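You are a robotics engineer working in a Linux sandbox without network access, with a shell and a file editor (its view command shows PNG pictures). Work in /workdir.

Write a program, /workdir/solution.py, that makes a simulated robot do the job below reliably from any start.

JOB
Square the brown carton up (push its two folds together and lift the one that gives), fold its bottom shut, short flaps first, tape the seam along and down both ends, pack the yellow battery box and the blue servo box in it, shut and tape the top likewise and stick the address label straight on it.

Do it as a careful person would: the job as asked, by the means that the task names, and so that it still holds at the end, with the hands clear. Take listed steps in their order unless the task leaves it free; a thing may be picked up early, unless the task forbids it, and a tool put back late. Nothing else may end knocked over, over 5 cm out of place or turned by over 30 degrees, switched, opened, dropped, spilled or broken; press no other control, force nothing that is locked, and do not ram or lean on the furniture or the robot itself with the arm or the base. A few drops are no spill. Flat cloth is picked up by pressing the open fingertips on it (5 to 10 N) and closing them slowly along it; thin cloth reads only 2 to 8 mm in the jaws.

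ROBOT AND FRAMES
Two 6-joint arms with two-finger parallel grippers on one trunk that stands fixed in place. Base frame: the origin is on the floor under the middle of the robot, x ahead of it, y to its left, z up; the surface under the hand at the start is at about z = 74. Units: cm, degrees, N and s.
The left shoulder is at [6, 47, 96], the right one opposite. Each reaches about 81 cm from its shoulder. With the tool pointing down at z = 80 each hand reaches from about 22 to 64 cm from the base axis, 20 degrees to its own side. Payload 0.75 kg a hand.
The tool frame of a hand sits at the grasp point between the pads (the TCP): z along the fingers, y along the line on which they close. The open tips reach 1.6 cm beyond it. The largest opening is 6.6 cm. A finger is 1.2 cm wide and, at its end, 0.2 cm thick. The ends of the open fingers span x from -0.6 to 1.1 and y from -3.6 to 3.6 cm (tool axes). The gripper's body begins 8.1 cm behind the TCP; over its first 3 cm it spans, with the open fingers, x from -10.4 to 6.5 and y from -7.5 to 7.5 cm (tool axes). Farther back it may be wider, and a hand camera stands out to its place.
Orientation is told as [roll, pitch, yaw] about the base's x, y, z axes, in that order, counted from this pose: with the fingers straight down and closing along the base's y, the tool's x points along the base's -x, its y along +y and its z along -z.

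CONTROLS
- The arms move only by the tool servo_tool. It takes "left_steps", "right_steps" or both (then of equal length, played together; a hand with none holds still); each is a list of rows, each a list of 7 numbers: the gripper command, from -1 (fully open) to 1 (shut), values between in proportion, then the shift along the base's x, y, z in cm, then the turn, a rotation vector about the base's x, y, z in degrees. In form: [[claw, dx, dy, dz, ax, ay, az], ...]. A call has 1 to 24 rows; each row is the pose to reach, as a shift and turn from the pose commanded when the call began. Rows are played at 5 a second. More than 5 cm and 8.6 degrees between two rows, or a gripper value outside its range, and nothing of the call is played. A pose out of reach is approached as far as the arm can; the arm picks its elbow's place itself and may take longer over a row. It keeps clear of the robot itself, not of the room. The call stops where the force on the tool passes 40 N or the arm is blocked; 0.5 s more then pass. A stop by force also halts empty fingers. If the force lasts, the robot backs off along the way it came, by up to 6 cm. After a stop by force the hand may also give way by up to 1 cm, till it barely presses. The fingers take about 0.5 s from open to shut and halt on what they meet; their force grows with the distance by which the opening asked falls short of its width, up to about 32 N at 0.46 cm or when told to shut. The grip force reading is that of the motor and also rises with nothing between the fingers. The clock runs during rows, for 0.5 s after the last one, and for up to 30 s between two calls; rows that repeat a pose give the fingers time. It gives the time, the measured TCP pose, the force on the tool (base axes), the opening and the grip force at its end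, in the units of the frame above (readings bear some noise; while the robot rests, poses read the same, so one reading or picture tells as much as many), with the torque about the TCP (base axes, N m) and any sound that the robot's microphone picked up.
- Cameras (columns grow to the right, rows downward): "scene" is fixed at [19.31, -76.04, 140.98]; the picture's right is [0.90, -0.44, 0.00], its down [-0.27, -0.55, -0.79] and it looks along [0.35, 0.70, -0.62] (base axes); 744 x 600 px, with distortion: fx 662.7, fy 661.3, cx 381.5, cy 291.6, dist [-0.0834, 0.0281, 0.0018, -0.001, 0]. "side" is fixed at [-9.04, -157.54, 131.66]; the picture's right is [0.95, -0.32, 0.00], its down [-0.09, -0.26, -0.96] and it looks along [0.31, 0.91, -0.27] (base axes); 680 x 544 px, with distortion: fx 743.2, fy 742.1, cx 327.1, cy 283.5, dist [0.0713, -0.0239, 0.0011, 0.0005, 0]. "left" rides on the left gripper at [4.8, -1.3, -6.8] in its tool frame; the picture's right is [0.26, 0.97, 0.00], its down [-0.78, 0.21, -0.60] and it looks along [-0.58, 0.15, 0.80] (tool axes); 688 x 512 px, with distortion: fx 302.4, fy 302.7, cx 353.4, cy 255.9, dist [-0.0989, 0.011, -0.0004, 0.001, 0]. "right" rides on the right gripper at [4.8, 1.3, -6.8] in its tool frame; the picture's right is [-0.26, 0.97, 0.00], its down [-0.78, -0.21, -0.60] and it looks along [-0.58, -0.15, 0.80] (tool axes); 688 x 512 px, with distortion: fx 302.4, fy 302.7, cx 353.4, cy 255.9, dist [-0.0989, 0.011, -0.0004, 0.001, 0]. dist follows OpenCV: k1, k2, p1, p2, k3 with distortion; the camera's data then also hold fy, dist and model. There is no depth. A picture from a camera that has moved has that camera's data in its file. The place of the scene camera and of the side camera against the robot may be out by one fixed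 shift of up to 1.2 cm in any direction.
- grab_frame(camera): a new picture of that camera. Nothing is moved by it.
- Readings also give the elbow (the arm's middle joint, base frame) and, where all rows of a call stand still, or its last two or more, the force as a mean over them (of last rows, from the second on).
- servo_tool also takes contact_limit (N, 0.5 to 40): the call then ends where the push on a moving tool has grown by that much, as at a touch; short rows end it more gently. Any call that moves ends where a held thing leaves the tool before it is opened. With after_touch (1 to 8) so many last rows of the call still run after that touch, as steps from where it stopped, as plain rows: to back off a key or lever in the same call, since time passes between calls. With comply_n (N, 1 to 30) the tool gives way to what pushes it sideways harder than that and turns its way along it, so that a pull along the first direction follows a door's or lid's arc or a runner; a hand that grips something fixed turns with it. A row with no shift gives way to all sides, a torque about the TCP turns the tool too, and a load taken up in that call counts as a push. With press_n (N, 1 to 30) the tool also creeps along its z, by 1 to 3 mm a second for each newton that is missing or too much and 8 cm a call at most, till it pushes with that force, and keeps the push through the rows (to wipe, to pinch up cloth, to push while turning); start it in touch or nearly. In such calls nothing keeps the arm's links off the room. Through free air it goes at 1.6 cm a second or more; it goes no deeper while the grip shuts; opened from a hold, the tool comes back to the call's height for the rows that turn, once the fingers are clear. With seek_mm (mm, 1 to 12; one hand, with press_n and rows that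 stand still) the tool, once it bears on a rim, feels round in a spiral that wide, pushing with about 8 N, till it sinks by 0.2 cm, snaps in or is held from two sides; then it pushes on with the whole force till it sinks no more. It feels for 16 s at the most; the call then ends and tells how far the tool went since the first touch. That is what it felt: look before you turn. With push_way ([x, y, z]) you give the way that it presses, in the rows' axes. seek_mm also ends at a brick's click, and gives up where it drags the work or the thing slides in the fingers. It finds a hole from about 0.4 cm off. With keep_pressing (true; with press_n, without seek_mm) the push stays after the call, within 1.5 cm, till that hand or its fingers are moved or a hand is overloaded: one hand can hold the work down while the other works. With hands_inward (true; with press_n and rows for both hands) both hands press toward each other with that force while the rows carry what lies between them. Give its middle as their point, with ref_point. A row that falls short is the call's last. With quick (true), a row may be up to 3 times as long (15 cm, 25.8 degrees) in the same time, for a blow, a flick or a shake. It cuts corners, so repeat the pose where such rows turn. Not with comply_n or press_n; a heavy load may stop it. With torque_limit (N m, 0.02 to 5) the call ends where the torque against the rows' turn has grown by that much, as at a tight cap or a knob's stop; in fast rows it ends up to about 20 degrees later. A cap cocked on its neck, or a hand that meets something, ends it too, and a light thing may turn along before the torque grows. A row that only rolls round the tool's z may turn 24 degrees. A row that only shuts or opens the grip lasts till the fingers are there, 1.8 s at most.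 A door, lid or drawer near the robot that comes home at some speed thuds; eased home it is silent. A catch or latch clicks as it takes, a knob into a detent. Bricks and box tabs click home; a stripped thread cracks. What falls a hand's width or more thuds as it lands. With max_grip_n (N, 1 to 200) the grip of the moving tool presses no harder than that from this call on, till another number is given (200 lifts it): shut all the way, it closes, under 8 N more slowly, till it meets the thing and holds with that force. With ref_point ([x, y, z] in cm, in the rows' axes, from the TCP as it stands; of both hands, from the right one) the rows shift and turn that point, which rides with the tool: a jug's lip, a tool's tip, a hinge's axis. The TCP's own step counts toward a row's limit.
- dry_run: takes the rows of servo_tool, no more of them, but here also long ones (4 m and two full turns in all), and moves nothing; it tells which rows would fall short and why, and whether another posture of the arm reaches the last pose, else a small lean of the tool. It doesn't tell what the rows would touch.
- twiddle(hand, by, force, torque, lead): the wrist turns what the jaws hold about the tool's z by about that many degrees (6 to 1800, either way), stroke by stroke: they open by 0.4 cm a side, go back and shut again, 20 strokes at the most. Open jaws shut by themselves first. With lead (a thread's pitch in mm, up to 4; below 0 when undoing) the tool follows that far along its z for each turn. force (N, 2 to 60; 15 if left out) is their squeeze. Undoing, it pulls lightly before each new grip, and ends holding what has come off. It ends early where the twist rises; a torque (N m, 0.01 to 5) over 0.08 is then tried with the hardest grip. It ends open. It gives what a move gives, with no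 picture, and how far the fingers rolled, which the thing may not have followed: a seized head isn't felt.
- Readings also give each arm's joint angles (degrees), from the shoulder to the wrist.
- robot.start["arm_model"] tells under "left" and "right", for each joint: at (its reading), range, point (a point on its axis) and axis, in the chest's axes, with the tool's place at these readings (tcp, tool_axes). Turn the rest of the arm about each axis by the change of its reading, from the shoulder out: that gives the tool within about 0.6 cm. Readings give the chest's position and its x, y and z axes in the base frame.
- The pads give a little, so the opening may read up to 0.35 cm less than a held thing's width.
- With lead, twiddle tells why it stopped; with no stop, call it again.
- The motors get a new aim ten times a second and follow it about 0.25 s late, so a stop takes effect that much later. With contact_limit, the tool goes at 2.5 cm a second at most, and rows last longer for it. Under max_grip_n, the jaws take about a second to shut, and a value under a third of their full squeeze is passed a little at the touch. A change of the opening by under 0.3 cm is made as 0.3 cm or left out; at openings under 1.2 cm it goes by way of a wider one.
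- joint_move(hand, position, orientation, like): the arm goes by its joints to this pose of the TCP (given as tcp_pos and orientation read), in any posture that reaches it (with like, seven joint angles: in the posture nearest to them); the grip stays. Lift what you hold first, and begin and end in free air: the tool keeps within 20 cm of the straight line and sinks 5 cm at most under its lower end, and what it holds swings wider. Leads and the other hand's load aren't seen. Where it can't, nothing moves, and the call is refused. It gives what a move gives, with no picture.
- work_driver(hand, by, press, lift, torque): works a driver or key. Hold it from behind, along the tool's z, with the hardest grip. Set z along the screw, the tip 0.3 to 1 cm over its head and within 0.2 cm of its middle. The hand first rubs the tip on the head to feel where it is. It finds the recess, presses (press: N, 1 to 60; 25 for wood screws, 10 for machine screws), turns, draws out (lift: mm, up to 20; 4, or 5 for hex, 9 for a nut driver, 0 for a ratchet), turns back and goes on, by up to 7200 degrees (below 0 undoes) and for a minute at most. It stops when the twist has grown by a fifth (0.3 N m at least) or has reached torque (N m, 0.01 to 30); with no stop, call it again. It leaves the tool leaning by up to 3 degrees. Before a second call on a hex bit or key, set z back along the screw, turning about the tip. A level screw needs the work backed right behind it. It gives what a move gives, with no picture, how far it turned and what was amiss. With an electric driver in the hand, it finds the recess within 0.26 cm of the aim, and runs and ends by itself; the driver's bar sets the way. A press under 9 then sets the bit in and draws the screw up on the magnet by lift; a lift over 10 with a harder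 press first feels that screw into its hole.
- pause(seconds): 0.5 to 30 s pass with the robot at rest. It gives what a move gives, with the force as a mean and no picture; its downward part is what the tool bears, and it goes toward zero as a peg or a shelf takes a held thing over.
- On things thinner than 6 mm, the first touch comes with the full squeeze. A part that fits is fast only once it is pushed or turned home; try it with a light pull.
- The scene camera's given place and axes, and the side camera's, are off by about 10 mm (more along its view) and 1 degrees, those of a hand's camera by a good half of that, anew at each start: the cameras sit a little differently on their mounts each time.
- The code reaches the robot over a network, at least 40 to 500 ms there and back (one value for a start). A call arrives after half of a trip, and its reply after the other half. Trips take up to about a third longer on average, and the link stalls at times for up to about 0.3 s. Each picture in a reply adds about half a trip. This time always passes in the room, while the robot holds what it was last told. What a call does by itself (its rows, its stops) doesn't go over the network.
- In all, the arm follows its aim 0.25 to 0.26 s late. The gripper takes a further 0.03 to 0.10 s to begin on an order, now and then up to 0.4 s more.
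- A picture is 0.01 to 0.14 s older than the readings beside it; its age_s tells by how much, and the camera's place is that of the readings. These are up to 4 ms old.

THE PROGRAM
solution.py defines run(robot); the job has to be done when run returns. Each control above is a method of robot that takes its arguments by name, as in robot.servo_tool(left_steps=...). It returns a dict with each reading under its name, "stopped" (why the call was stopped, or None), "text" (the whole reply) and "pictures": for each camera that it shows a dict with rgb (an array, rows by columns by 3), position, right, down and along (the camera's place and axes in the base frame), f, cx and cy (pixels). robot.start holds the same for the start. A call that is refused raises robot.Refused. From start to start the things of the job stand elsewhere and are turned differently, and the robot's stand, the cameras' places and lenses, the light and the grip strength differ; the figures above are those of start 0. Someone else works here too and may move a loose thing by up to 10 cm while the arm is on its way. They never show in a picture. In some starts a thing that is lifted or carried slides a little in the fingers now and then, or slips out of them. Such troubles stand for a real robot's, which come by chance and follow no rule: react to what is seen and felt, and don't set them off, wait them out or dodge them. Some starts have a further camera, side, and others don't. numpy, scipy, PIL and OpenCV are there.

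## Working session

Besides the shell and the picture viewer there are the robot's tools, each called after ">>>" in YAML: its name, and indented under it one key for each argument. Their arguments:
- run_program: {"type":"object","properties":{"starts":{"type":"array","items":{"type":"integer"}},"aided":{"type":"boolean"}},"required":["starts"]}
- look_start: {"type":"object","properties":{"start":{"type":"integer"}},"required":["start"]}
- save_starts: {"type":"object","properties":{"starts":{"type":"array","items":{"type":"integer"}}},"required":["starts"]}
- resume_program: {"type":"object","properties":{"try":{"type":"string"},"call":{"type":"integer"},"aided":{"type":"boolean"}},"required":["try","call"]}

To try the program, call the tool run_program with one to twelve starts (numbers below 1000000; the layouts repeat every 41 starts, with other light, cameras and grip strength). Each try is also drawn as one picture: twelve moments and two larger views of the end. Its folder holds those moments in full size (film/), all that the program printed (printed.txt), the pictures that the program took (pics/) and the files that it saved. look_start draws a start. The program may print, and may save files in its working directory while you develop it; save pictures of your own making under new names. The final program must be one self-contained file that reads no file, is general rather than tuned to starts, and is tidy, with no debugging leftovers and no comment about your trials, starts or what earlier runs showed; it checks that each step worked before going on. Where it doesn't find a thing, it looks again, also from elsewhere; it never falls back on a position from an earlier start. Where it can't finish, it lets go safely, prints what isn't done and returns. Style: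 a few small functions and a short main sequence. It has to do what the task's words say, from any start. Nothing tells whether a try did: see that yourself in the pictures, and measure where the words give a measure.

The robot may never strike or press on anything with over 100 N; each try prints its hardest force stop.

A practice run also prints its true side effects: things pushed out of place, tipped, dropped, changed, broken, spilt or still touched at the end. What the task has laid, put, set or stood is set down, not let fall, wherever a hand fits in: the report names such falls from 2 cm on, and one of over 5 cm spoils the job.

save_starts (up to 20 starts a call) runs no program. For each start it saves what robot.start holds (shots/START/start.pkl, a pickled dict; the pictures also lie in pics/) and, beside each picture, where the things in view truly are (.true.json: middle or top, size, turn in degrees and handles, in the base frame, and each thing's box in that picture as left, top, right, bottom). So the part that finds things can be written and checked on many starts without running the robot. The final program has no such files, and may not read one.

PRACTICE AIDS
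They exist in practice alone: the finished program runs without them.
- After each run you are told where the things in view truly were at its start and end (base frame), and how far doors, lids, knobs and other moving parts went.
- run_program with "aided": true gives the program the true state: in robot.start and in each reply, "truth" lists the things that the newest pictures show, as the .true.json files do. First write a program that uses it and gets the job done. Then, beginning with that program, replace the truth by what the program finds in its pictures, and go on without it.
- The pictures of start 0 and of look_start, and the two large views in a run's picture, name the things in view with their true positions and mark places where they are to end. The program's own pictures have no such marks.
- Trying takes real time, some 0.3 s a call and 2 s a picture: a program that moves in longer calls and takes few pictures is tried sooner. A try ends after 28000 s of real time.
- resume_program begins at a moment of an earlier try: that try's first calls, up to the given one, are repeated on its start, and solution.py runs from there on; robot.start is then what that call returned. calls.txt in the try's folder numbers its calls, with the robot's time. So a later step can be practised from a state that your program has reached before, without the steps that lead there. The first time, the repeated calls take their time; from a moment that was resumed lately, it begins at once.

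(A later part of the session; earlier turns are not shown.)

```bash
cd /workdir; cat src/e_clear.py src/f_square.py
```

```text
# ---------------------------------------------------------------- making room

FINDERS = {'carton': find_flat_carton, 'gun': find_gun, 'label': find_label,
           'yellow': lambda views: find_box(views, 'yellow'), 'blue': lambda views: find_box(views, 'blue')}
SWEEP = {'left': [(38, 20), (48, 12), (36, 4)], 'right': [(42, -12), (52, -25), (38, -35), (46, -50), (38, -65)]}
GUN_GRIP = (-5.2, -1.7, 0.8)        # on the gun's handle, next to the roll
GUN_END = (-11.5, 1.8, 0.8)         # on the end of the handle, when the gun lies on its back


def locate(bot, name, finder=None):
    """Looks for a thing where it was last seen, and else all over the table."""
    finder = finder or FINDERS[name]
    places = [(arm, xy) for arm in bot.arms for xy in SWEEP[arm.side] if not arm.busy]
    if bot.places.get(name) is not None:
        xy = bot.places[name][:2]
        places.sort(key=lambda place: np.linalg.norm(place[1] - xy))
        places.insert(0, (bot.L if xy[1] > 6 else bot.R, xy))
    for arm, xy in places:
        make_way(bot, arm)
        pose = finder(look(bot, arm, point(xy, TABLE + 2), 32 if name in ('gun', 'carton') else 27))
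        if pose is not None:
            versus(name, pose, bot.places.get(name))  #DEV
            bot.places[name] = pose
            return Frame(pose)
    raise Trouble(f'not to be seen: {name}')


def confirm(bot, arm, shape, frame):
    """A last look from where the hand is, just before it touches a thing. Gives the thing's frame."""
    pose, score = fit([photo(bot, arm)], shape, frame.pose, (0.5, 0.5, 2), 500, 1)
    print('   confirm', pose - frame.pose, round(score, 2))  #DEV
    if score < 0.4 or np.any(np.abs(pose - frame.pose) > (1.5, 1.5, 8)):
        raise Trouble('a thing is not where it was seen')
    return Frame(pose)


def make_way(bot, arm):
    """The other hand stands aside, and this one is high."""
    other = bot.L if arm is bot.R else bot.R
    if abs(other.p[1]) < 30 and not other.busy:
        stand_aside(bot, other)
    if arm.p[2] < 88:
        rise(bot, arm, height=89)


def take_stock(bot):
    views = survey(bot)
    for name, finder in FINDERS.items():
        bot.places[name] = finder(views)
    bot.edge = find_edge(views)
    print('edge', bot.edge)  #DEV
    gauge(bot)  #DEV
    for name in FINDERS:
        if bot.places[name] is None:
            locate(bot, name)
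    corners = flat_carton(np.array([bot.places['carton'], opening_place(bot)]))
    row = min(-43, corners[..., 1].min() - 5)
    bot.parking = {'blue': (35, row, 85), 'yellow': (48, row, 20), 'gun': (45, min(row - 15, bot.places['gun'][1]), 0)}


def grip_gun(bot, roll, force=200, finder=find_gun, faces=GUN, place=GUN_GRIP):
    """The right hand takes the gun by its handle, with its camera turned by that much. Gives where the gun lay."""
    arm = bot.R
    for _ in range(3):
        gun = locate(bot, 'gun', finder)
        p, R = gun.at(*place), turn(UP, gun.pose[2] + roll) @ DOWN
        bot.travel({arm: (p + 11 * UP, R, OPEN)})
        seen = best_fit([photo(bot, arm)], faces, [gun.pose])
        if seen is not None and np.linalg.norm(seen[:2] - gun.pose[:2]) < 1:
            bot.reach({arm: [(p + 4.5 * UP, R, 4.6)]})
            bot.check(bot.move(arm, p, step=1))
            if not 1.6 < bot.grip(arm, SHUT, force) < 2.7:
                raise Trouble('the gun is not in the fingers')
            return gun
    raise Trouble('the gun is not where it was seen')


def let_go(bot, arm, opening, height=89):
    bot.grip(arm, opening)
    bot.check(bot.move(arm, arm.aim - 5 * arm.aim_R[:, 2], step=1.5, free=True))
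    rise(bot, arm, height=height)


def withdraw(bot, arm):
    """Wherever the hand is, it eases off, lets go and rises."""
    arm.rest()
    arm.busy = False
    if arm.p[2] < 97:
        bot.move(arm, grip=min(max(arm.grip, arm.width + 1.6), OPEN), max_grip_n=200)
        backs = [arm.aim - back * arm.aim_R[:, 2] + UP for back in range(4, -1, -1)]
        bot.move(arm, max(backs, key=lambda p: min(np.linalg.norm(arm.wrist(p, arm.aim_R)), 16.5)), step=1.2, free=True)
        rise(bot, arm, height=97)


def slide_gun(bot, goal):
    """Slides the gun over the table to a place. Gives where it lay."""
    was = grip_gun(bot, 0)
    bot.check(bot.move(bot.R, Frame(goal).at(*GUN_GRIP) + 0.3 * UP, turn(UP, goal[2]) @ DOWN, step=1.5))
    let_go(bot, bot.R, 4.6)
    bot.places['gun'] = np.array(goal, float)
    if np.any(np.abs(locate(bot, 'gun').pose - goal) > (2.5, 2.5, 12)):
        raise Trouble('the gun has not followed')
    return was.pose


def park_gun(bot):
    bot.places.setdefault('home', bot.places['gun'])
    was = slide_gun(bot, bot.parking['gun'])
    if np.linalg.norm(was[:2] - bot.places['home'][:2]) < 12:
        bot.places['home'] = was


def clearance(bot, points, but):
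    """How far the points keep from the table and from the things on it, but one."""
    shapes = [('label', LABEL), ('label', FEEDER[1:]), ('gun', HANDLE), ('gun', block((17.5, 12.5, 5.5), (6.6, 0))),
              ('carton', block((LENGTH + 1, WIDTH + 1, ON_FLAPS if bot.rim else 0)))]
    gaps = [points[:, 2] - TABLE + 0.5]
    for name, faces in shapes + [(colour, block(size)) for colour, size in BOXES.items()]:
        if name != but and faces[..., 2].max() > 0 and bot.places[name] is not None:
            local = Frame(bot.places[name]).local(points)
            gaps.append(np.maximum(faces.min((0, 1)) - local, local - faces.max((0, 1))).max(1))
    return np.min(gaps)


def box_hold(box, colour, foot, pitch, shift=0.0, roll=0.0):
    """The hand's pose on a box that it takes across, tipped along the box by pitch and across it by roll."""
    R = turn(box.u, roll) @ turn(box.v, pitch) @ turn(UP, box.pose[2]) @ DOWN
    return box.at(shift, 0, foot + BOXES[colour][2] - 1.6), R


def over_box(p, R):
    """Where the hand comes from to take a box at this pose."""
    return point(p - 8 * R[:, 2], p[2] + 12)


def plan_grasp(bot, colour, foot):
    """The hand and its hold that take a box most upright and clear of other things; best the right hand."""
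    options = []
    for arm, half, pitch, roll, shift in itertools.product(bot.arms, (0, 180), range(-45, 46, 15), range(-20, 21, 10),
                                                           (0, -1, 1)):
        box, hold = Frame(bot.places[colour] + (0, 0, half)), (pitch, shift * (BOXES[colour][0] / 4 - 0.7))
        p, R = box_hold(box, colour, foot, *hold, roll)
        if arm.ease([(p, R), (p - 7 * R[:, 2], R), (over_box(p, R), R)]) > 5:
            hand = np.concatenate([hand_points(p - back * R[:, 2], R, BOXES[colour][1] + 1.6) for back in (0, 2)])
            cost = abs(pitch) / 12 + abs(roll) / 4 + abs(shift) + 5 * (arm is bot.L) + abs(arm.joints(p, R)[5]) / 200
            options.append((cost + 15 * max(0, 1 - clearance(bot, hand, colour)), arm, box, hold, roll))
    if not options:
        raise Trouble(f'the {colour} box is out of reach')
    print('   grasp', [(round(o[0], 1), o[1].side, o[3], o[4]) for o in sorted(options, key=lambda o: o[0])[:2]])  #DEV
    return min(options, key=lambda o: o[0])[1:]


def pick_box(bot, colour, foot, plan=plan_grasp):
    """Finds a box and lifts it a little. Gives the hand and its hold."""
    size = BOXES[colour]
    for _ in range(4):
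        locate(bot, colour, lambda views: find_box(views, colour, foot))
        arm, box, hold, roll = plan(bot, colour, foot)
        p, R = box_hold(box, colour, foot, *hold, roll)
        make_way(bot, arm)
        bot.travel({arm: (over_box(p, R), R, OPEN)})
        bot.reach({arm: [(p - 7 * R[:, 2],)]})
        seen = best_fit([photo(bot, arm)], block(size, foot=foot), [box.pose])
        if seen is not None and np.all(np.abs(seen - box.pose) < (1, 1, 8)):
            p, R = box_hold(Frame(seen), colour, foot, *hold, roll)
            bot.reach({arm: [(p - 3.5 * R[:, 2], R, size[1] + 1.6)]})
            bot.check(bot.move(arm, p, step=0.8))
            if abs(bot.grip(arm, SHUT, 15) - size[1]) > 0.6:
                raise Trouble(f'the {colour} box is not in the fingers')
            back = -heading(bot.places['label'][2] + 90)
            bot.check(bot.go({arm: [(p + 3 * UP,), (p + 3.5 * UP + 1.5 * back,), (p + 4.5 * UP + 2 * back,)]}, step=1))
            return arm, hold
    raise Trouble(f'the {colour} box is not where it was seen')


def put_box(bot, arm, colour, hold, places):
    """Carries the box low to the first of the places (pose, foot) that the hand reaches well, and sets it down."""
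    start = arm.aim, arm.aim_R, arm.grip
    for pose, foot in places:
        p, R = box_hold(Frame(pose), colour, foot, *hold)
        path = interpolate({arm: start}, {arm: [(point(p, arm.aim[2]), R), (p + 2 * UP,)]}, 2, 4)[arm]
        if arm.ease(path, arm.q) > 2:
            bot.check(bot.play({arm: path}, free=True))
            bot.places[colour] = np.array(pose, float)
            bot.land(arm, p, 0.3)
            let_go(bot, arm, BOXES[colour][1] + 1.6)
            return foot
    bot.move(arm, arm.aim - 4.3 * UP, step=1)
    raise Trouble(f'there is no way to carry the {colour} box')


def handover_places(bot, colour):
    """Free places that both hands reach, wholly on the flat carton or wholly off it."""
    carton, options = Frame(bot.places['carton']), []
    for pose in itertools.product(range(30, 44, 2), range(-8, 9, 2), range(-180, 180, 30)):
        corners = placed(block(np.add(BOXES[colour], (1, 1, 0))), np.array([pose]))[0, 0]
        on = np.all(np.abs(carton.local(corners)[:, :2] - (7, 0)) < (17, 11.5), axis=1)
        free = clearance(bot, np.vstack([corners, corners.mean(0)]) - UP, colour)
        if corners[:, 0].min() > max(bot.edge, 27) and free > 2:
            far = np.hypot(pose[0] - 6, abs(pose[1]) + 47)
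            options.append((far + 12 * (on.any() and not on.all()) + abs(wrap(pose[2] - 40, 180)) / 30, pose, on.mean()))
    return [(pose, 1.1 * share) for _, pose, share in sorted(options)]


def park_box(bot, colour):
    """Takes a box out of the way to where the right hand can fetch it, by way of the left hand if need be."""
    foot = 0.0
    for _ in range(3):
        arm, hold = pick_box(bot, colour, foot)
        if arm is bot.R:
            x, y, way = bot.parking[colour]
            put_box(bot, arm, colour, hold, [((x, y, way + a + half), 0.0) for a in (0, 20, -20, 45, 90) for half in (0, 180)])
            return
        foot = put_box(bot, arm, colour, hold, handover_places(bot, colour))
    raise Trouble(f'the right hand does not get at the {colour} box')


def park_boxes(bot):
    for colour in sorted(BOXES, key=lambda c: bot.places[c][0] + bot.places[c][1]):
        if bot.places[colour][1] > bot.parking[colour][1] + 3:
            park_box(bot, colour)


# ---------------------------------------------------------------- squaring the carton up

MOUTH = HEIGHT / 2 + FLAP       # from the carton's middle to the ends of its long flaps


def feeder_corners(bot, pose):
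    """Where the corners of the label and its feeder are, seen from a pose."""
    return Frame(pose).local(placed(FEEDER[:2], bot.places['label'][None]).reshape(-1, 3))[:, :2]


def feeder_gap(bot, poses):
    """How far the label and its feeder keep from the far side and the left end of the flat carton at each pose."""
    return np.array([(feeder_corners(bot, pose) * [-1, 1] - (LENGTH / 2, MOUTH)).max(1).min() for pose in poses])


def opening_place(bot):
    """Where both hands work well on the flat carton."""
    for shift in np.arange(0, 1.01, 0.05):
        pose = np.array([38.5, -8, -60]) + shift * np.array([-3.6, -9, 3 + 16 * shift])
        if feeder_gap(bot, [pose])[0] > 2.7:
            break
    return pose


def see_lying(bot):
    """Looks at the lying carton and notes its corner angle. Gives its frame and the angle of its nearest flap."""
    guess, corner = Frame(bot.places['carton']), bot.corner
    make_way(bot, bot.R)
    views = look(bot, bot.R, guess.at(7 * cos(corner), 0, 7 * sin(corner)), 30 + 4 * sin(corner),
                 0.2 * guess.v - (0.6 + corner / 130) * guess.u - UP, 0.6 * guess.v - UP)
    shapes = sorted(((2, 0), (2, -25), (10, -25), (30, -25), (55, -25), (82, -25)), key=lambda s: abs(s[0] - corner))
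    for reach, likely in ((2, shapes[:2]), (5, shapes)):
        fits = [fit(views, lying_carton, (*guess.pose, a, flap), (reach, reach, 2 * reach, 2 + a / 12, 2 - flap / 3),
                    1500 * reach) for a, flap in likely]
        print('   fits', *[f'{x} {s:.2f}' for x, s in fits])  #DEV
        x, score = max(fits, key=lambda f: f[1])
        tr(bot, 'seen')  #DEV
        if score > 0.7 - reach / 50:
            bot.places['carton'], bot.corner = x[:3], x[3]
            return Frame(x[:3]), x[4]
    carton, bot.corner = locate(bot, 'carton'), 2
    return carton, 0


def drag_carton(bot, carton, goal):
    """Two fingertips draw the flat carton over the table and turn it, keeping it off the feeder."""
    arm, t = bot.R, np.linspace(0, 1, 37)[:, None]
    stir = 360 * t * np.ceil(abs(goal[2] - carton.pose[2]) / 27)        # it follows a turn only while it slides
    circles = 2 * (cos(stir) - 1) * heading(35) + 2 * sin(stir) * heading(125)
    paths = [carton.pose + t * (goal - carton.pose) + circles - k * sin(180 * t) * [0.5, 1, 0] for k in range(7)]
    path = max(paths, key=lambda poses: min(feeder_gap(bot, poses[6:]).min(), 1.5))
    stops = [(Frame(pose).at(12, 0, 0.2), turn(UP, pose[2] + 90) @ DOWN) for pose in path]
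    p, R = stops[0]
    make_way(bot, arm)
    bot.travel({arm: (p + 12 * UP, R, OPEN)})
    bot.reach({arm: [(p + 2.5 * UP,)]})
    bot.check(bot.move(arm, p, step=0.7))
    peek(bot, 'pressed')  #DEV
    bot.check(bot.go({arm: stops}, step=1, sweep=3))
    peek(bot, 'dragged')  #DEV
    bot.check(bot.move(arm, arm.aim + 4 * UP, step=1, free=True))
    bot.places['carton'] = goal


def blade(way, dip):
    """Tool axes with the fingers pointing that way and dipped below the level, one finger under the other."""
    return tool(cos(dip) * way - sin(dip) * UP, -UP)


def hold_flat(bot, carton):
    """The left fingertips press the lying carton on the table, as near to its middle as they reach."""
    arm = bot.L
    u = next((u for u in (2, 1, 0, -1) if arm.slack(carton.at(u, -2, 1.3), arm.aim_R) > 9), -2)
    bot.reach({arm: [(point(arm.aim, TABLE + 9),), (carton.at(u, -2, 6), None, SHUT), (carton.at(u, -2, 4.4),)]})
    bot.check(bot.move(arm, carton.at(u, -2, 0.8), step=0.6))
    bot.bear(arm, 17 - u)


def lift_flap(bot, carton):
    """A right fingertip gets under the upper layer's near flap and bends it up."""
    arm, R = bot.R, blade(carton.v, 40)
    middle = R @ [0, -2, 0]         # from the lower fingertip to between the fingers
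    middle = middle + bot.feel(arm, carton.at(12.5, -MOUTH - 0.75, 0.1) + middle)

    def at_edge(angle, lead):
        edge = carton.at(12.5, -HEIGHT / 2 - FLAP * cos(angle), 0.75 + FLAP * sin(angle))
        return edge + R @ [0, -lead, 0.75] + middle,

    bot.check(bot.go({arm: [(carton.at(12.5, -MOUTH - 0.45, 0.5) + middle,), at_edge(0, 0.25)]}, step=0.3))
    peek(bot, 'at edge')  #DEV
    for angles in ([5, 10, 15], [20, 25, 30], [35, 40, 45], [50, 55]):  #DEV
        bot.check(bot.go({arm: [at_edge(a, 1.1) for a in angles]}, step=0.5))
        peek(bot, f'flap {angles[-1]}')  #DEV
    bot.check(bot.go({arm: [at_edge(a, 0) for a in (45, 30, 15)] + [(carton.at(13, -13.7, 2.5) + middle,)]}, step=1))
    peek(bot, 'flap off')  #DEV


def lift_fold(bot, carton):
    """A left fingertip gets under the left fold, swings it up and lets it down again."""
    arm, R = bot.L, bot.L.aim_R

    def under(angle, radius):
        return carton.at(LENGTH / 2 - radius * cos(angle), -3, radius * sin(angle)) + middle,

    middle = R @ [0, -OPEN / 2 - 0.3, 0]
    bot.check(bot.move(arm, under(0, 21.8)[0] + 4 * UP, R, OPEN, free=True))
    middle = middle + bot.feel(arm, *under(0, 21.8))
    bot.reach({arm: [under(0.7, 21.4)]}, step=0.3)
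    peek(bot, 'ready')  #DEV
    bot.check(bot.go({arm: [under(0.8, 19.6), under(3, 18.9)]}, step=0.4))
    peek(bot, 'under')  #DEV
    bot.check(bot.go({arm: [under(a, 18.9) for a in range(5, 36, 5)]}, step=0.8))
    peek(bot, 'lifted')  #DEV
    bot.check(bot.go({arm: [under(a, 19) for a in range(30, 0, -5)] + [under(3, 23)]}, step=1.2))
    peek(bot, 'lowered')  #DEV


def prise_open(bot, carton):
    """Lifts the left fold while the lower layer is pinned down, so that the walls keep a little apart."""
    L, R = bot.arms
    bot.travel({R: (carton.at(12.5, -12, 8), blade(carton.v, 40) @ FLIP, 4)}, like=np.array([30, 0, 160, 0, -40, 90]))
    bot.travel({L: (carton.at(-2, -2, 13), blade(heading(-89), 47), SHUT)})
    hold_flat(bot, carton)
    carton = confirm(bot, R, flat_carton, carton)
    lift_flap(bot, carton)
    pin = carton.at(18.5, -9.3, 0.4)
    bot.reach({R: [(pin - 3.7 * carton.v + 1.1 * UP, None, SHUT)]}, step=0.8)
    bot.check(bot.move(R, pin + 0.9 * UP, step=0.6))
    peek(bot, 'in')  #DEV
    bot.check(bot.move(L, L.aim + 5 * UP, free=True))
    bot.sink(R, pin, 1, 0.25)       # lightly, or the fingertip digs in
    peek(bot, 'pinned')  #DEV
    if R.p[2] > pin[2] + 0.6:
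        raise Trouble('the upper flap has not come up')
    lift_fold(bot, carton)
    bot.check(bot.go({R: [(pin + 1.1 * UP,), (pin - 4.4 * carton.v + 2.4 * UP,)]}, step=0.6, free=True))
    peek(bot, 'out')  #DEV
    rise(bot, L, R)
    bot.corner = 9


def right_fold(carton, angle, u, up):
    """A point near the outer edge of the right fold when the carton's corners have this angle."""
    return carton.at(LENGTH / 2 + WIDTH * cos(angle) + u, -0.5, CARD + WIDTH * sin(angle) + up)


def meet_folds(bot, carton, p, R):
    """The left fingertips come to the left fold, and the right hand to this pose. Gives the left hand's way out."""
    left = slant(heading(-87), 42)
    stop = carton.at(-LENGTH / 2 - 0.3, -0.5, extent(left, SHUT, -UP) + 0.2)
    bot.travel({bot.L: (stop - 3 * carton.u + 13 * UP, left, SHUT), bot.R: (point(p, max(p[2] + 6, 86)), R, OPEN)})
    bot.reach({bot.L: [(stop - 2 * carton.u + UP,), (stop - 1.2 * carton.u,)], bot.R: [(p + 2 * UP,), (p,)]}, step=1.2)
    bot.check(bot.move(bot.L, stop, step=0.4))
    return {bot.L: [(stop - 2 * carton.u + 3 * Y + 2.5 * UP,), (stop - 5 * carton.u + 9 * Y + 15 * UP,)]}


def push_folds(bot, carton, corner):
    """Pushes the folds together and lifts the right one, which gives: on past square, as the walls spring back."""
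    def behind(angle, push, press):
        lean = np.interp(angle, (15, 60, 95, 125), (12, 0, -25, -41))
        R, depth = turn(carton.v, lean) @ upright, min(0.9, angle / 10)
        edge = right_fold(carton, angle, CARD + depth * sin(18 - lean) - push, -depth * cos(18 - lean) - press)
        return edge - R @ FINGER[int(R[:, 0] @ carton.u < 0)], R

    def pushing(angles):
        return {bot.R: [behind(a, np.interp(a, (10, 40, 80, 95), (1.6, 1.1, 0.9, 0.5)), np.interp(a, (10, 30), (0, 0.6)))
                        for a in angles if a > corner]}

    upright = bot.R.easier(carton.at(15, 0, 8), tool(-UP, carton.v))
    away, lags = meet_folds(bot, carton, *behind(corner, -1.5, 0)), []
    for push in np.arange(0.6, 3.1, 0.2):       # till the carton lies against the left hand
        bot.check(bot.move(bot.R, *behind(corner, push, 0), step=0.4))
        lags.append((bot.R.p - bot.R.aim) @ carton.u)
        if lags[-1] > min(lags) + 0.3:
            break
    else:
        raise Trouble('the hands do not get hold of the folds')
    print('   closing', np.array(lags), 'extra', push - 1.5)  #DEV
    carton = Frame(carton.pose - max(push - 1.5, 0) * carton.u)
    peek(bot, 'closed in')  #DEV
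    for angles in ([15, 20, 30], [40, 50, 60], [70, 80], [90, 97]):  #DEV
        bot.check(bot.go(pushing(angles), step=0.7))
        peek(bot, f'at {angles[-1]}')  #DEV
    bot.check(bot.go(away))
    peek(bot, 'L away')  #DEV
    for angles in ([105, 115], [125], [130], [135]):  #DEV
        bot.check(bot.go(pushing(angles), step=0.7))
        peek(bot, f'at {angles[-1]}')  #DEV
    bot.check(bot.go({bot.R: [behind(a, 0, np.interp(a, (80, 130), (-2.5, 0))) for a in range(130, 79, -10)]}, step=1))
    peek(bot, 'back')  #DEV
    rise(bot, *bot.arms, height=96)
    bot.corner = 85


def square_up(bot):
    """Gives what see_lying gives, once the carton is square."""
    for _ in range(9):
        (carton, flap), goal = see_lying(bot), opening_place(bot)
        off = np.max(np.abs(carton.pose - goal - 0.5 * X) / (1.5, 1.7, 4.5))
        if bot.corner > 66:
            return carton, flap
        if bot.corner > 15 or (bot.corner > 5 and off < 2.5):
            push_folds(bot, carton, bot.corner)
        elif off < 1 and feeder_gap(bot, [carton.pose])[0] > 1.5:
            prise_open(bot, carton)
        else:
            drag_carton(bot, carton, goal)
        ck(bot, 'mid')  #DEV
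    raise Trouble('the carton does not open')
```

```bash
cd /workdir; cat src/g_flaps.py
```

```text
# ---------------------------------------------------------------- the standing carton and its flaps

ON_FLAPS, UPRIGHT = HEIGHT + FLAP, HEIGHT + CARD        # how high its rim stands
RIGHT, FAR, LEFT, NEAR = range(4)                       # its flaps
SHORT_WAY, LONG_WAY = -56, -20      # headings at which the hands reach the short flaps well, and the long ones
HOLD, HOLD_DEPTH = (-4.5, -1.3), 4.0                    # where the left hand holds both long flaps down


def standing_carton(x, rim, taped=False):
    """x: the carton's middle, its heading, the corner angle and the angles of the four upper flaps."""
    faces = tube(x[:, 3], x[:, 4:], np.zeros(4) if rim == ON_FLAPS else None) + (rim - HEIGHT / 2) * UP
    strip = block((LENGTH + 2 * CARD, 4.8, rim + CARD + 0.1))[:int(taped)]
    return np.concatenate([placed(faces, x), placed(strip, x)], 1)


class Carton(Frame):
    """The standing carton as it was seen."""

    def __init__(self, x, rim):
        super().__init__(x[:3])
        self.corner, self.flaps, self.rim = x[3], x[4:], rim

    def outward(self, flap):
        return heading(self.pose[2] - 90 + 180 * (flap // 2) + self.corner * (flap % 2))

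    def on_flap(self, flap, angle, radius, along=0.0, gap=0.0):
        """A point on a flap's outer face, or off it by a gap, when the flap is folded in by that angle."""
        out, (size, height) = self.outward(flap), ((WIDTH, self.rim), (LENGTH, self.rim - CARD))[flap % 2]
        hinge = self.at(0, 0, height) + size / 2 * np.cross(self.outward((flap + 1) % 4), UP)
        return (hinge + along * np.cross(UP, out) + radius * (cos(angle) * UP - sin(angle) * out)
                + (CARD + gap) * (cos(angle) * out + sin(angle) * UP))

    def touching(self, flap, angle, radius, R, opening, along=0.0, gap=0.0):
        """The pose in which a hand's fingertips are at that point."""
        inward = -cos(angle) * self.outward(flap) - sin(angle) * UP
        return self.on_flap(flap, angle, radius, along, gap + extent(R, opening, inward)), R, opening


def read_flaps(views, shape, x, flaps):
    """Tries each of these flaps at all angles, and keeps the one that the pictures bear out best."""
    def merit(x):
        score, count = agreement(views, shape, x, 1)
        return (score(x[None], 2)[0] - 0.45) * count

    for flap in flaps:
        angles = range(-12, 116, 3) if flap in (NEAR, FAR) else range(-21 if flap == LEFT else -12, 92, 3)
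        x = max([x] + [np.where(np.arange(8) == 4 + flap, angle, x) for angle in angles], key=merit)
    return x


def see_standing(bot):
    """Looks at the standing carton, and at those of its upper flaps that show."""
    def shape(x):
        return standing_carton(x, bot.rim, bot.taped)

    folded = min(bot.flaps[[RIGHT, LEFT]])
    shown = [] if bot.taped else [LEFT, RIGHT] if folded > 30 else [LEFT, RIGHT, FAR, NEAR]
    views, frame, doubt = [], Frame(bot.places['carton']), 6.0 * np.isin(range(4), shown)
    make_way(bot, bot.R)
    for reach, sights in ((1.5, [(-0.5, 0.5), (0.5, 0.6)]), (5, [(0, 1)])):
        views += look(bot, bot.R, frame.at(0, 0, bot.rim), 29, *[a * frame.u + b * frame.v - UP for a, b in sights])
        x = fit(views, shape, np.r_[frame.pose, 90, bot.flaps], (reach, reach, 3 * reach, 3, *doubt), int(2000 * reach))[0]
        x, score = fit(views, shape, read_flaps(views, shape, x, shown if folded < 80 else []),
                       (0.3, 0.3, 1, 1, *doubt / 2), 500)
        print('   standing', x, round(score, 2))  #DEV
        tr(bot, 'seen')  #DEV
        if score > 0.68 - reach / 60:
            bot.places['carton'], bot.flaps = x[:3], x[4:].copy()
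            return Carton(x, bot.rim)
    raise Trouble('the carton is not to be seen')


def work_place(bot, way):
    """Where both hands work well on the standing carton, clear of the feeder."""
    place = Frame((36.7, -11.7, way))
    gap = (feeder_corners(bot, place.pose) - (LENGTH / 2, WIDTH / 2)).max(1).min()
    return np.r_[place.at(0, min(0, gap - (5.5 if way == LONG_WAY else 3.5)), 0)[:2], way]


def swing_up(bot, lying, flap):
    """Takes the lying carton by its upper bottom flap and swings it onto its top flaps."""
    def swung(tilt, skew):
        t, ahead = min(tilt / 67, 1), -21.6 * cos(max(tilt, 67) + 42) - WIDTH / 2
        frame = Frame(lying.pose + t * (goal - lying.pose))
        R = turn(frame.u, -np.interp(tilt, (0, 45, 65, 90), (32, 92, 105, 90))) @ tool(frame.v, -UP)
        hinge = frame.at((1 - t) * middle, t * ahead - (1 - t) * HEIGHT / 2,
                         21.6 * sin(tilt + 42) + np.interp(tilt, (0, 15, 50, 67), (0, 1.2, 1.2, 0.4)))
        return hinge - 3 * R[:, 2], R @ turn(Y, skew)

    arm, goal, middle = bot.R, work_place(bot, SHORT_WAY), WIDTH * cos(bot.corner)
    skew = max(range(-25, 26, 5), key=lambda a: min(arm.ease([swung(tilt, a) for tilt in range(0, 91, 3)]), 9) - abs(a) / 9)
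    print('   skew', skew)  #DEV
    p, R = swung(0, skew)
    edge = lying.at(middle, -HEIGHT / 2 - 5 * cos(flap), 14.4 - 5 * sin(flap))
    bot.travel({arm: (edge - 6 * R[:, 2] + 3 * UP, R, OPEN)})
    bot.reach({arm: [(edge - 4 * R[:, 2],)]})
    bot.check(bot.move(arm, p, step=1))
    pinch(bot, arm)
    peek(bot, f'pinched {arm.width} {arm.q}')  #DEV
    bot.places['carton'], bot.rim, bot.flaps = goal, ON_FLAPS, np.array([0, 0, -15.0, 0])
    for tilts in ((5, 10, 15), (22, 30), (40, 50), (58, 67), (73, 79), (85, 90)):  #DEV
        bot.check(bot.go({arm: [swung(a, skew) for a in tilts]}, step=1.2, sweep=4))
        peek(bot, f'tilt {tilts[-1]} {arm.q}')  #DEV
    let_go(bot, arm, 4, height=101)


def stand_up(bot):
    if bot.rim is None:
        swing_up(bot, *square_up(bot))
    try:
        see_standing(bot)
    except Trouble:
        bot.places['carton'], bot.rim = opening_place(bot), None
        raise


def astride(carton, flap, lean, tip=0.0):
    """Tool axes for fingers on both sides of a short flap, leaning outward, and by tip toward the camera."""
    out = carton.outward(flap)
    R = tool(-cos(lean) * UP - sin(lean) * out, out if flap == NEAR else -out)
    return turn(R[:, 1], -tip) @ R


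def come_down(bot, goals, height=5):
    bot.travel({arm: (p + height * UP, R, grip) for arm, (p, R, grip) in goals.items()})
    bot.reach({arm: [goal] for arm, goal in goals.items()})


def pinch(bot, arm):
    if not 0.1 < bot.grip(arm, SHUT) < 0.6:
        raise Trouble('the flap is not in the fingers')


def pushing(carton, flap, angle, gap=0.0):
    """The pose in which the outer finger's pad is on a short flap at that angle."""
    R = astride(carton, flap, 22)
    return carton.on_flap(flap, angle, 4.2 - angle / 140, gap=gap) + (2.3 if flap == FAR else -2.3) * R[:, 1], R, 4.6


def crease(bot, arm, carton, flap):
    """Squeezes a folded short flap to its wall, so that it will stay down. The fingers stay astride the wall."""
    def over(inward, depth, opening, lean=6):
        R = astride(carton, flap, lean, 8)
        return carton.on_flap(flap, 0, -depth, gap=-CARD / 2 - inward) - 1.5 * R[:, 0], R, opening

    bot.check(bot.go({arm: [pushing(carton, flap, a) for a in (90, 60, 40)] + [(arm.aim + 6.5 * UP,)]}, step=1))
    bot.reach({arm: [over(0.5, -6.5, OPEN, 16)]})
    peek(bot, 'over')  #DEV
    bot.check(bot.go({arm: [over(0.3, -1, OPEN, 8), over(0.2, 3.2, OPEN)]}, step=0.6))
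    peek(bot, 'down')  #DEV
    bot.grip(arm, 0.8, 18)
    peek(bot, f'closed {arm.width}')  #DEV
    bot.check(bot.go({arm: [over(0.2, 3.2, 2.5), over(1.9, 2.4, 4.6)]}, step=0.6))
    bot.flaps[flap] = 100


def leave_short_flaps(bot, carton, flaps):
    bot.check(bot.go({arm: [(arm.aim + 0.8 * carton.outward(flap) + UP,), (arm.aim + carton.outward(flap) + 5 * UP,)]
                      for arm, flap in flaps.items()}, step=0.7))
    rise(bot, *flaps, height=TABLE + carton.rim + FLAP + 2)
    peek(bot, 'off')  #DEV


def fold_short_flaps(bot, carton):
    """The right hand holds one short flap and the walls square while the left folds the other; then they swap."""
    def shape(angle):
        return Carton(np.r_[carton.pose, np.interp(angle, (15, 40), (carton.corner, 90)), carton.flaps], carton.rim)

    def holding(angle, opening=SHUT):
        return shape(angle).on_flap(FAR, 0, 3.5, gap=-CARD / 2), astride(shape(angle), FAR, 0), opening

    (L, R), angles, square = bot.arms, range(0, 131, 10), shape(90)
    come_down(bot, {L: pushing(carton, NEAR, min(carton.flaps[NEAR], 0), 1.5), R: holding(0, OPEN)}, 6)
    pinch(bot, R)
    bot.check(bot.go({L: [pushing(shape(a), NEAR, a) for a in angles], R: [holding(a) for a in angles]}, step=0.5))
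    peek(bot, 'near')  #DEV
    crease(bot, L, square, NEAR)
    bot.check(bot.go({R: [holding(90, 4.6), pushing(square, FAR, 0, 1)]}, step=0.7))
    bot.check(bot.go({R: [pushing(square, FAR, a) for a in angles]}, step=0.5))
    peek(bot, 'far')  #DEV
    crease(bot, R, square, FAR)
    leave_short_flaps(bot, square, {L: NEAR, R: FAR})


def refold_short_flap(bot, carton, flap):
    """Folds a short flap again that has come up too far."""
    arm, start = bot.L if flap == NEAR else bot.R, min(carton.flaps[flap], 60)
    make_way(bot, arm)
    come_down(bot, {arm: pushing(carton, flap, start, 1.5)}, 6)
    bot.check(bot.go({arm: [pushing(carton, flap, a) for a in np.linspace(start, 130, 10)]}, step=0.5))
    crease(bot, arm, carton, flap)
    leave_short_flaps(bot, carton, {arm: flap})


def shut_short_flaps(bot):
    for _ in range(4):
        carton = see_standing(bot)
        if min(carton.flaps[[NEAR, FAR]]) > 85:
            return
        carton = place_carton(bot, carton, SHORT_WAY)
        if carton.flaps[FAR] < 20:
            fold_short_flaps(bot, carton)
        else:
            refold_short_flap(bot, carton, min(NEAR, FAR, key=lambda flap: carton.flaps[flap]))
        ck(bot, 'mid')  #DEV
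    raise Trouble('the short flaps do not stay down')


def on_long_flap(carton, angle, opening=SHUT):
    """The pose in which the right hand has the right flap between its fingers, at that angle."""
    R = tool(-cos(angle) * UP - sin(angle) * carton.v, carton.v)
    return carton.on_flap(RIGHT, angle, 3.9, gap=-CARD / 2), R, opening


def take_long_flap(bot, carton):
    come_down(bot, {bot.R: on_long_flap(carton, carton.flaps[RIGHT], OPEN)}, 6)
    pinch(bot, bot.R)


def place_carton(bot, carton, way):
    """Moves the standing carton by its right flap till it is at the work place, turned that way."""
    goal = work_place(bot, way)
    for _ in range(4):
        if np.linalg.norm((carton.pose - goal)[:2]) < 1.3 and abs(carton.pose[2] - way) < 5:
            return carton
        take_long_flap(bot, carton)
        stops = [on_long_flap(Carton(np.r_[pose, carton.corner, carton.flaps], carton.rim), carton.flaps[RIGHT] - 3)
                 for pose in np.linspace(carton.pose, goal, 5)]
        bot.check(bot.go({bot.R: [(p + 0.3 * UP, R) for p, R, _ in stops] + stops[-1:]}, step=1, sweep=3))
        peek(bot, 'turned')  #DEV
        let_go(bot, bot.R, 4, height=TABLE + carton.rim + FLAP + 3)
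        bot.places['carton'] = goal
        carton = see_standing(bot)
    raise Trouble('the carton does not follow')


def holding_down(carton, u, v, gap=0.0):
    """The pose in which the left fingertips are on the shut carton at this place."""
    R = slant(heading(carton.pose[2] - 80), 28) @ FLIP
    return carton.at(u, v, carton.rim + CARD + gap + extent(R, SHUT, -UP)), R, SHUT


def folding(carton, flap, start, R, opening, press):
    """A hand's path that folds a long flap from that angle on, and ends pressing on it."""
    def at(angle, gap):
        return carton.touching(flap, angle, np.interp(angle, (20, 80), (5.3, 4.2)), R, opening,
                               4.5 if flap == LEFT else -4.5, gap)

    return [at(start, 2.5)] + [at(a, np.interp(a, (70, 90), (-0.5, -press))) for a in np.linspace(start, 90, 11)]


def hold_flaps(bot, carton, start):
    """The left hand folds the left flap down from that angle, and goes on across the seam to hold both flaps."""
    path = folding(carton, LEFT, start, holding_down(carton, 0, 0)[1], SHUT, 0)[:-1]
    come_down(bot, {bot.L: path[0]}, 3)
    bot.check(bot.go({bot.L: path + [holding_down(carton, *HOLD, gap) for gap in (0.5, -HOLD_DEPTH)]}, step=0.7))
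    bot.L.busy = True
    peek(bot, 'L across')  #DEV


def fold_long_flaps(bot, carton):
    """Each hand folds a long flap while the other steadies the carton. The left one stays, and holds both down."""
    (L, R), astride_edge = bot.arms, blade(-carton.v, 45)
    left = [(p + OPEN / 2 * astride_edge[:, 1], astride_edge, OPEN)
            for p, _, _ in folding(carton, LEFT, min(carton.flaps[LEFT], 0), astride_edge, SHUT, 2)]
    right = folding(carton, RIGHT, min(carton.flaps[RIGHT], 0), slant(carton.v, 50), OPEN, 1.4)
    if carton.flaps[RIGHT] < 20:
        take_long_flap(bot, carton)
    come_down(bot, {L: left[0]}, 3)
    bot.check(bot.go({L: left}, step=0.7))
    peek(bot, 'L folded')  #DEV
    if carton.flaps[RIGHT] < 20:
        let_go(bot, R, 4)
        bot.check(bot.move(R, R.aim - 6 * carton.v + 2 * UP, free=True))
    come_down(bot, {R: right[0]}, 3)
    bot.check(bot.go({R: right}, step=0.7))
    peek(bot, 'R folds')  #DEV
    bot.flaps[[RIGHT, LEFT]] = 50
    bot.check(bot.go({L: left[-2:3:-1] + [(left[0][0] + 5 * UP,)]}, step=1.5, free=True))
    hold_flaps(bot, carton, 35)
    bot.check(bot.go({R: [(R.aim + 4 * UP - 2 * carton.v,), (R.aim + 12 * UP - 10 * carton.v,)]}, free=True))


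def shut_long_flaps(bot):
    """Gives the shut carton, which the left hand holds."""
    carton = see_standing(bot)
    if bot.L.busy: return carton  #DEV
    if bot.taped:
        hold_flaps(bot, carton, 70)
    else:
        fold_long_flaps(bot, place_carton(bot, carton, LONG_WAY) if carton.flaps[RIGHT] < 20 else carton)
        bot.flaps[[RIGHT, LEFT]] = 89
    carton = see_standing(bot)
    if min(carton.flaps[[RIGHT, LEFT]]) < 75:
        raise Trouble('the long flaps are not shut')
    return carton
```

```bash
cd /workdir; cat src/h_tape.py src/i_pack.py; cat rep.py
```

```text
# ---------------------------------------------------------------- taping

ROLLER = np.array([14.15, -5.05, 2.9])      # on the gun
ROLL = np.concatenate([ring((3.3, 0.9), 3.8, 5.4), ring((3.3, 0.9), 5.4, 5.3), ring((3.3, 0.9), 5.4, 0.5)[[6, 9, 10]]])
SEAT = np.array([45, -5, 0, 0, 0.0])        # the lifted gun swings in the fingers till it rests on the hand


def in_hand(seat, points):
    """The gun's axes and these points of it in the tool's frame; seat: its swing, its twist and its shift."""
    axes = FLIP @ DOWN @ turn(Y, seat[0]) @ turn(X, seat[1])
    return axes, (points - (-6.1, -1.7, 2) + seat[2:]) @ axes.T - 2.1 * UP


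def see_seat(bot):
    """Looks how the gun sits in the right hand."""
    view = photo(bot, bot.R)
    keep('hang', [view])  #DEV
    p, R = view.hand
    seat, score = fit([view], lambda x: np.array([p + in_hand(seat, ROLL)[1] @ R.T for seat in x]), SEAT,
                      (4, 3, 0.7, 0.15, 0.4), 4000, 0.3)
    print('   seat', seat, round(score, 2))  #DEV
    if score < 0.5 or bot.R.width < 1.6:
        raise Trouble('the gun does not sit in the hand as it should')
    return seat


def swinging(gun, angle):
    """The hand's pose when the gun is lifted by that angle with its front end on the table."""
    return (gun.at(*GUN_GRIP) + 20 * (1 - cos(angle)) * gun.u + 20 * sin(angle) * UP,
            turn(UP, gun.pose[2]) @ DOWN @ FLIP)


def turn_gun_over(bot):
    """A gun that lies on its back is hung from the end of its handle, turned round and laid down again."""
    arm, gun, R = bot.R, Frame(bot.parking['gun']), DOWN @ FLIP
    grip_gun(bot, 0, 12, find_overturned_gun, OVERTURNED_GUN, GUN_END)
    bot.check(bot.move(arm, arm.aim + 33 * UP, step=1.2, free=True))
    shot(bot, 'hung')  #DEV
    bot.grip(arm, SHUT)
    path = [(gun.at(u, -1.7, height), turn(Y, -lean) @ R, SHUT) for u, height, lean in
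            ((2, 31, 35), (0, 27, 35), (-6, 24, 25), (-11.5, 17, 10), (-11.5, 1.9, 0))]
    bot.travel({arm: path[0]})
    shot(bot, 'tilted')  #DEV
    bot.check(bot.go({arm: path}, step=0.8))
    shot(bot, 'laid')  #DEV
    let_go(bot, arm, 4.6)
    bot.places['gun'] = gun.pose


def rescue_gun(bot):
    """Brings a gun that has slipped from the hand back to where it is kept, right side up."""
    withdraw(bot, bot.R)
    pose = find_gun(look(bot, bot.R, locate(bot, 'gun', find_fallen_gun).at(0, 0, 2), 32))
    if pose is None:
        turn_gun_over(bot)
    elif np.any(np.abs(pose - bot.parking['gun']) > (5, 5, 10)):
        slide_gun(bot, bot.parking['gun'])


def lift_gun(bot):
    """The right hand lifts the gun in a light grip, so that it swings into its seat, and again if it slips out."""
    for _ in range(3):
        try:
            gun = grip_gun(bot, 180, 12)
            bot.check(bot.go({bot.R: [swinging(gun, a) for a in (15, 30, 45, 55)]}, step=1.2))
            bot.grip(bot.R, SHUT)
            bot.check(bot.move(bot.R, bot.R.aim + 13 * UP, free=True))
            return
        except Trouble as trouble:
            print(trouble)
            failed(bot)  #DEV
            rescue_gun(bot)
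    raise Trouble('the gun does not stay in the fingers')


def lay_gun(bot):
    gun = Frame(bot.parking['gun'])
    p, R = swinging(gun, 50)
    bot.places['gun'] = gun.pose
    try:
        bot.travel({bot.R: (p + 14 * UP, R, SHUT)})
        bot.reach({bot.R: [(p + 3 * UP,)]})
        bot.check(bot.go({bot.R: [swinging(gun, a) for a in (45, 30, 15, 2)]}, step=0.8))
        let_go(bot, bot.R, 4.6)
    except Trouble as trouble:
        print(trouble)
        failed(bot)  #DEV
        with contextlib.suppress(Trouble):
            rescue_gun(bot)


def rolling(carton, seat, u, up, tilt, v=0.0, skew=0.0):
    """The hand's pose when the gun's roller is at this place from the middle of the seam, its handle tilted up."""
    axes, roller = in_hand(seat, ROLLER)
    R = turn(UP, skew) @ turn(carton.v, tilt) @ np.column_stack([carton.u, UP, -carton.v]) @ axes.T
    return carton.at(u, v, carton.rim + CARD + up) - R @ roller, R, SHUT


def run_tape(bot, carton):
    """Rolls a strip up the far end, along the seam and down the near end, and cuts it."""
    def roll(*stops, step=0.6):
        """Tells whether tape was heard to come off the roll."""
        bot.heard = ''
        for stop in stops:  #DEV
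            bot.check(bot.go({R: [rolling(carton, seat, *stop)]}, step=step, sweep=3))
            gt(bot, '')  #DEV
        return 'rip' in bot.heard

    L, R = bot.arms
    bot.carton = carton  #DEV
    bot.travel({R: rolling(carton, SEAT, 15, 7, 78, -12)})
    bot.reach({R: [rolling(carton, SEAT, 15, 5, 78)]})
    seat = see_seat(bot)
    bot.seat = seat  #DEV
    for u in (8.4, 7.6, 6.8):
        bot.reach({R: [rolling(carton, seat, 14.5, -4.5, 78)]}, step=1.5)
        if roll((u, -4.5, 78), (u - 0.3, -3.5, 78), (u - 0.3, -1.5, 78), (u, 0.3, 78)):
            break
        roll((14.5, 0, 78))
    else:
        raise Trouble('the tape does not take hold')
    roll((9.4, 1.6, 78), (8.4, 1.2, 78))
    if not roll((8.4, -1, 78), (0.5, -1, 75)):
        raise Trouble('no tape comes off along the seam')
    bot.taped, bot.flaps[[RIGHT, LEFT]] = True, 90
    bot.check(bot.go({L: [holding_down(carton, *stop) for stop in ((*HOLD, 1), (-4, 5, 1), (-1, 5.2, 1), (-1, 5.2, -3))]},
                     step=0.7))
    gt(bot, 'L aside')  #DEV
    roll((-5, -0.8, 72), (-11, -0.8, 72), (-12.5, 0.7, 72), (-13.5, 0.7, 60), (-14, 0.7, 45), (-14, 0.5, 28), step=1)
    roll((-14, -1.2, 28, 0.9, 5), (-11.5, -1.3, 28, 0.9, 5))
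    for u, *askew in ((-9.7, 0.9, 5), (-9.1, 0.9, 5), (-9.1, 2.5, 16), (-8.5, 1.7, 11)):
        if roll((u, -1.3, 28, *askew)):     # pushed against the wall, the gun gives sideways in the fingers
            break
    end = -3.6 if carton.rim == ON_FLAPS else -2.7
    roll((u, -1.8, 28, *askew), (u + 0.2, end, 28, *askew))
    roll((-14, end, 28, *askew), (-17.5, -1, 40), (-17.5, 5, 60), step=1)
    roll((-5, 8, 78, -20), step=2.5)


def see_tape(bot, carton):
    """How far down both ends the strip runs unbroken from the middle of the seam; below 0 it ends before the rim."""
    half = np.r_[0:9.3:0.25, 11.3:18.4:0.25]
    along, v = np.meshgrid(np.r_[-half[::-1], half], (-5, -4.5, -4, 4, 4.5, 5, -1, -0.5, 0, 0.5, 1))
    down = np.abs(along) - LENGTH / 2 - CARD
    points = (carton.at(0, 0, carton.rim + CARD) + v[..., None] * carton.v - np.maximum(down, 0)[..., None] * UP
              + np.clip(along, -LENGTH / 2 - CARD, LENGTH / 2 + CARD)[..., None] * carton.u)
    contrast = 0
    make_way(bot, bot.R)
    for end in (1, -1):
        view, = look(bot, bot.R, carton.at(end * LENGTH / 2, 0, carton.rim - 1), 23 - 2 * end,
                     0.3 * carton.v - (1.05 * end + 0.15) * carton.u - UP)
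        cv2.imwrite(f'{bot.robot.calls}_leg{end}.png', view.rgb[..., ::-1])  #DEV
        colour = np.log(view.sample(cv2.GaussianBlur(view.rgb, (0, 0), 1), points) + 8.0)
        warmth = colour[..., 0] - colour[..., 2]
        step = ndimage.median_filter(np.median(warmth[6:], 0) - np.median(warmth[:6], 0), 5)
        contrast = np.maximum(contrast, step * (end * along[0] > -LENGTH / 2))
    print('   tape', contrast[::5], [down[0, (contrast < 0.12) & (along[0] * end > 0)].min(initial=8).round(1) for end in (1, -1)])  #DEV
    return down[0, contrast < 0.12].min(initial=8)


def shut_and_tape(bot):
    if not bot.taped and min(bot.flaps) > 80:
        bot.flaps[[RIGHT, LEFT]] = 50       # let go before they were taped, they have sprung back
    if bot.L.busy: bot.flaps[[RIGHT, LEFT]] = 89  #DEV
    carton = shut_long_flaps(bot)
    ck(bot, 'mid')  #DEV
    lift_gun(bot)
    try:
        run_tape(bot, carton)
    except Trouble:
        bot.R.rest()
        bot.move(bot.R, point(bot.R.aim, 112) - 4 * carton.v, step=1.5, free=True)
        raise
    finally:
        lay_gun(bot)
    withdraw(bot, bot.L)
    carton = see_standing(bot)
    leg = see_tape(bot, carton)
    if leg < 3.5:
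        bot.taped = leg > -9
        raise Trouble('the tape does not run along the seam and down both ends')


# ---------------------------------------------------------------- turning the carton over and packing it

def clamping(bot, frame, height, half, lean, roll):
    """Both hands' poses with their open fingertips that far from a middle, rolled about the line between them."""
    goals = {}
    for arm, out in ((bot.L, frame.v), (bot.R, -frame.v)):
        R = tool(-out, np.cross(turn(frame.v, 10 - roll) @ UP, out)) @ turn(Y, -lean * np.sign(cos(roll)))
        goals[arm] = frame.at(0, 0, height) + (half + extent(R, OPEN, -out)) * out, R, OPEN
    return goals


def roll_over(bot, carton):
    """Both hands take the carton by its long walls and roll it, low over the table, onto its taped bottom."""
    def go(*stops, **options):
        poses = [clamping(bot, *stop) for stop in stops]
        bot.check(bot.go({arm: [goals[arm] for goals in poses] for arm in bot.arms}, **options))
        ct(bot, stops[-1])  #DEV

    u, v = feeder_corners(bot, carton.pose).T
    shift, high, low = np.clip(u[v < 28].min(initial=9) - 3, -4, 0), 10.2, UPRIGHT + FLAP - 10.2
    start = Frame(np.r_[carton.at(shift, 0, 0)[:2], carton.pose[2]])
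    end = Frame((min(36, feeder_corners(bot, (0, 0, 0))[:, 0].min() - 9.5), -15, 0))
    rise(bot, *bot.arms, height=99)
    bot.travel(clamping(bot, start, 24, 11, 8, 0))
    bot.reach({arm: [goal] for arm, goal in clamping(bot, start, high, 9, 8, 0).items()}, step=1.5)
    for half in np.arange(7.2, 5.5, -0.25):
        go((start, high, half, 8, 0), step=0.6)
        if (bot.L.force - bot.R.force) @ carton.v / 2 > 13:
            break
    else:
        raise Trouble('the carton is not between the hands')
    go((start, 12, half, 8, 0), (end, 14, half, 0, 0), step=1, sweep=3)
    go(*[(end, np.interp(a, (0, 45, 135, 180), (14, 17, 14, 9)), half, 0, a) for a in range(15, 181, 15)])
    shot(bot, 'rolled', ('side',))  #DEV
    bot.places['carton'], bot.rim, bot.flaps = np.r_[end.at(shift, 0, 0)[:2], 0], UPRIGHT, np.zeros(4)
    bot.taped = False
    go((end, low + 1.5, half, 10, 180), (end, low, half, 10, 180), step=0.7)
    go((end, low, 7.6, 14, 180), (end, low + 1, 10, 25, 180), step=0.7)
    go((end, 25, 13, 25, 180), free=True)


def turn_over(bot):
    if bot.rim == ON_FLAPS:
        roll_over(bot, see_standing(bot))
    stand_aside(bot, *bot.arms)
    place_carton(bot, see_standing(bot), SHORT_WAY)


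PACKED = {'yellow': (0.7, CARD), 'blue': (1.8, CARD + 3.5)}     # place across the carton, and height
PACK_GRIP, PACK_LEAN = 3.2, -24                                 # so the hand fits between the flaps


def lies_ready(bot, colour):
    dx, dy, turned = bot.places[colour] - bot.parking[colour]
    return np.hypot(dx, dy) < 3 and abs(wrap(turned, 180)) < 25


def plan_packing(bot, colour, foot):
    if not lies_ready(bot, colour):
        raise Trouble(f'the {colour} box does not lie ready')
    (x, y, way), wanted = bot.places[colour], bot.parking[colour][2]
    return bot.R, Frame((x, y, wanted + wrap(way - wanted, 180))), (PACK_LEAN, PACK_GRIP - PACKED[colour][0]), 0


def see_slip(view, colour, hold):
    """How far the box has slid along itself and upward in the fingers, and how far it has tipped."""
    (p, R), (p0, R0) = view.hand, box_hold(Frame((0, 0, 0)), colour, 0, *hold)
    faces = block(BOXES[colour]) + TABLE * UP - p0
    x, score = fit([view], lambda x: np.array([p + (faces @ turn(Y, k[3]).T + k[:3]) @ R0 @ R.T for k in x]),
                   np.zeros(4), (0.5, 0.1, 0.4, 6), 1500, 0.3)
    print('   slip', x, round(score, 2))  #DEV
    return x[0], x[2], x[3]


def lower_box(bot, carton, colour, hold):
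    """Carries the box over the flaps and down to its place in the carton, and lets go."""
    def packed(height):
        return box_hold(Frame(np.r_[carton.at(0, v, 0)[:2], carton.pose[2] + 90]), colour, foot + height, *hold)

    arm, (v, foot) = bot.R, PACKED[colour]
    p, R = packed(21 - foot)
    inland = np.maximum(arm.aim, (46, -99, 0))      # it goes up well away from the table's edge
    for stops in ([(inland,), (point(inland + 0.1 * (p - inland), p[2]),)], [(p, R)]):
        bot.check(bot.go({arm: stops}, free=True))
        along, up, tipped = see_slip(photo(bot, arm), colour, hold)
        if abs(along) > 0.9 or abs(up) > 1 or abs(tipped) > 15 or arm.width < 2:
            raise Trouble(f'the {colour} box has slipped')
    bot.reach({arm: [packed(17.5 - foot)]})
    why = bot.go({arm: [packed(-up)]}, step=0.8)
    bt(bot, colour, 'down')  #DEV
    if why or arm.p[2] - arm.aim[2] > 0.8:
        bot.go({arm: [packed(21 - foot)]}, step=1.2, free=True)
        raise Trouble(f'the {colour} box does not go down to its place')
    bot.grip(arm, BOXES[colour][1] + 1.4)
    bot.check(bot.go({arm: [packed(17 - foot)]}, step=1.2, free=True))


def is_packed(bot, colour):
    carton, foot = Frame(bot.places['carton']), PACKED[colour][1]
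    make_way(bot, bot.R)
    pose = find_box(look(bot, bot.R, carton.at(0, 0, foot + 3), 28 - foot), colour, foot)
    print('   packed at', None if pose is None else carton.local(point(pose, 0)), pose)  #DEV
    return pose is not None and np.all(np.abs(carton.local(point(pose, 0))[:2]) < (5, 4))


def pack_box(bot, colour):
    carton = place_carton(bot, see_standing(bot), SHORT_WAY)
    if bot.places[colour] is None and is_packed(bot, colour):
        return
    if bot.places[colour] is None or not lies_ready(bot, colour):
        park_box(bot, colour)
    arm, hold = pick_box(bot, colour, 0.0, plan_packing)
    start = arm.aim, arm.aim_R
    try:
        lower_box(bot, carton, colour, hold)
    except Trouble:
        if arm.width > 2 and arm.grip == SHUT:
            bot.go({arm: [(point(start[0], arm.aim[2]), start[1]), (start[0] - 4.3 * UP,)]}, step=1.5)
        raise
    bot.places[colour] = None
    if not is_packed(bot, colour):
        raise Trouble(f'the {colour} box is not in the carton')


def pack_yellow(bot):
    pack_box(bot, 'yellow')


def pack_blue(bot):
    pack_box(bot, 'blue')
"""rep(file, old, new): exact unique replacement; cut(file, marker, new): replace from marker to the end; swap(file, a, b, new): from a up to b"""
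def _f(name):
    import glob; (p,) = glob.glob(f'/workdir/src/{name}*.py'); return p
def rep(name, old, new):
    p = _f(name); s = open(p).read(); assert s.count(old) == 1, (name, s.count(old), old); open(p, 'w').write(s.replace(old, new))
def cut(name, marker, new):
    p = _f(name); s = open(p).read(); assert s.count(marker) == 1, (name, s.count(marker), marker); open(p, 'w').write(s[:s.index(marker)] + new)
def swap(name, a, b, new):
    p = _f(name); s = open(p).read(); assert s.count(a) == 1, (name, s.count(a), a); i = s.index(a); j = s.index(b, i + 1); open(p, 'w').write(s[:i] + new + s[j:])
```

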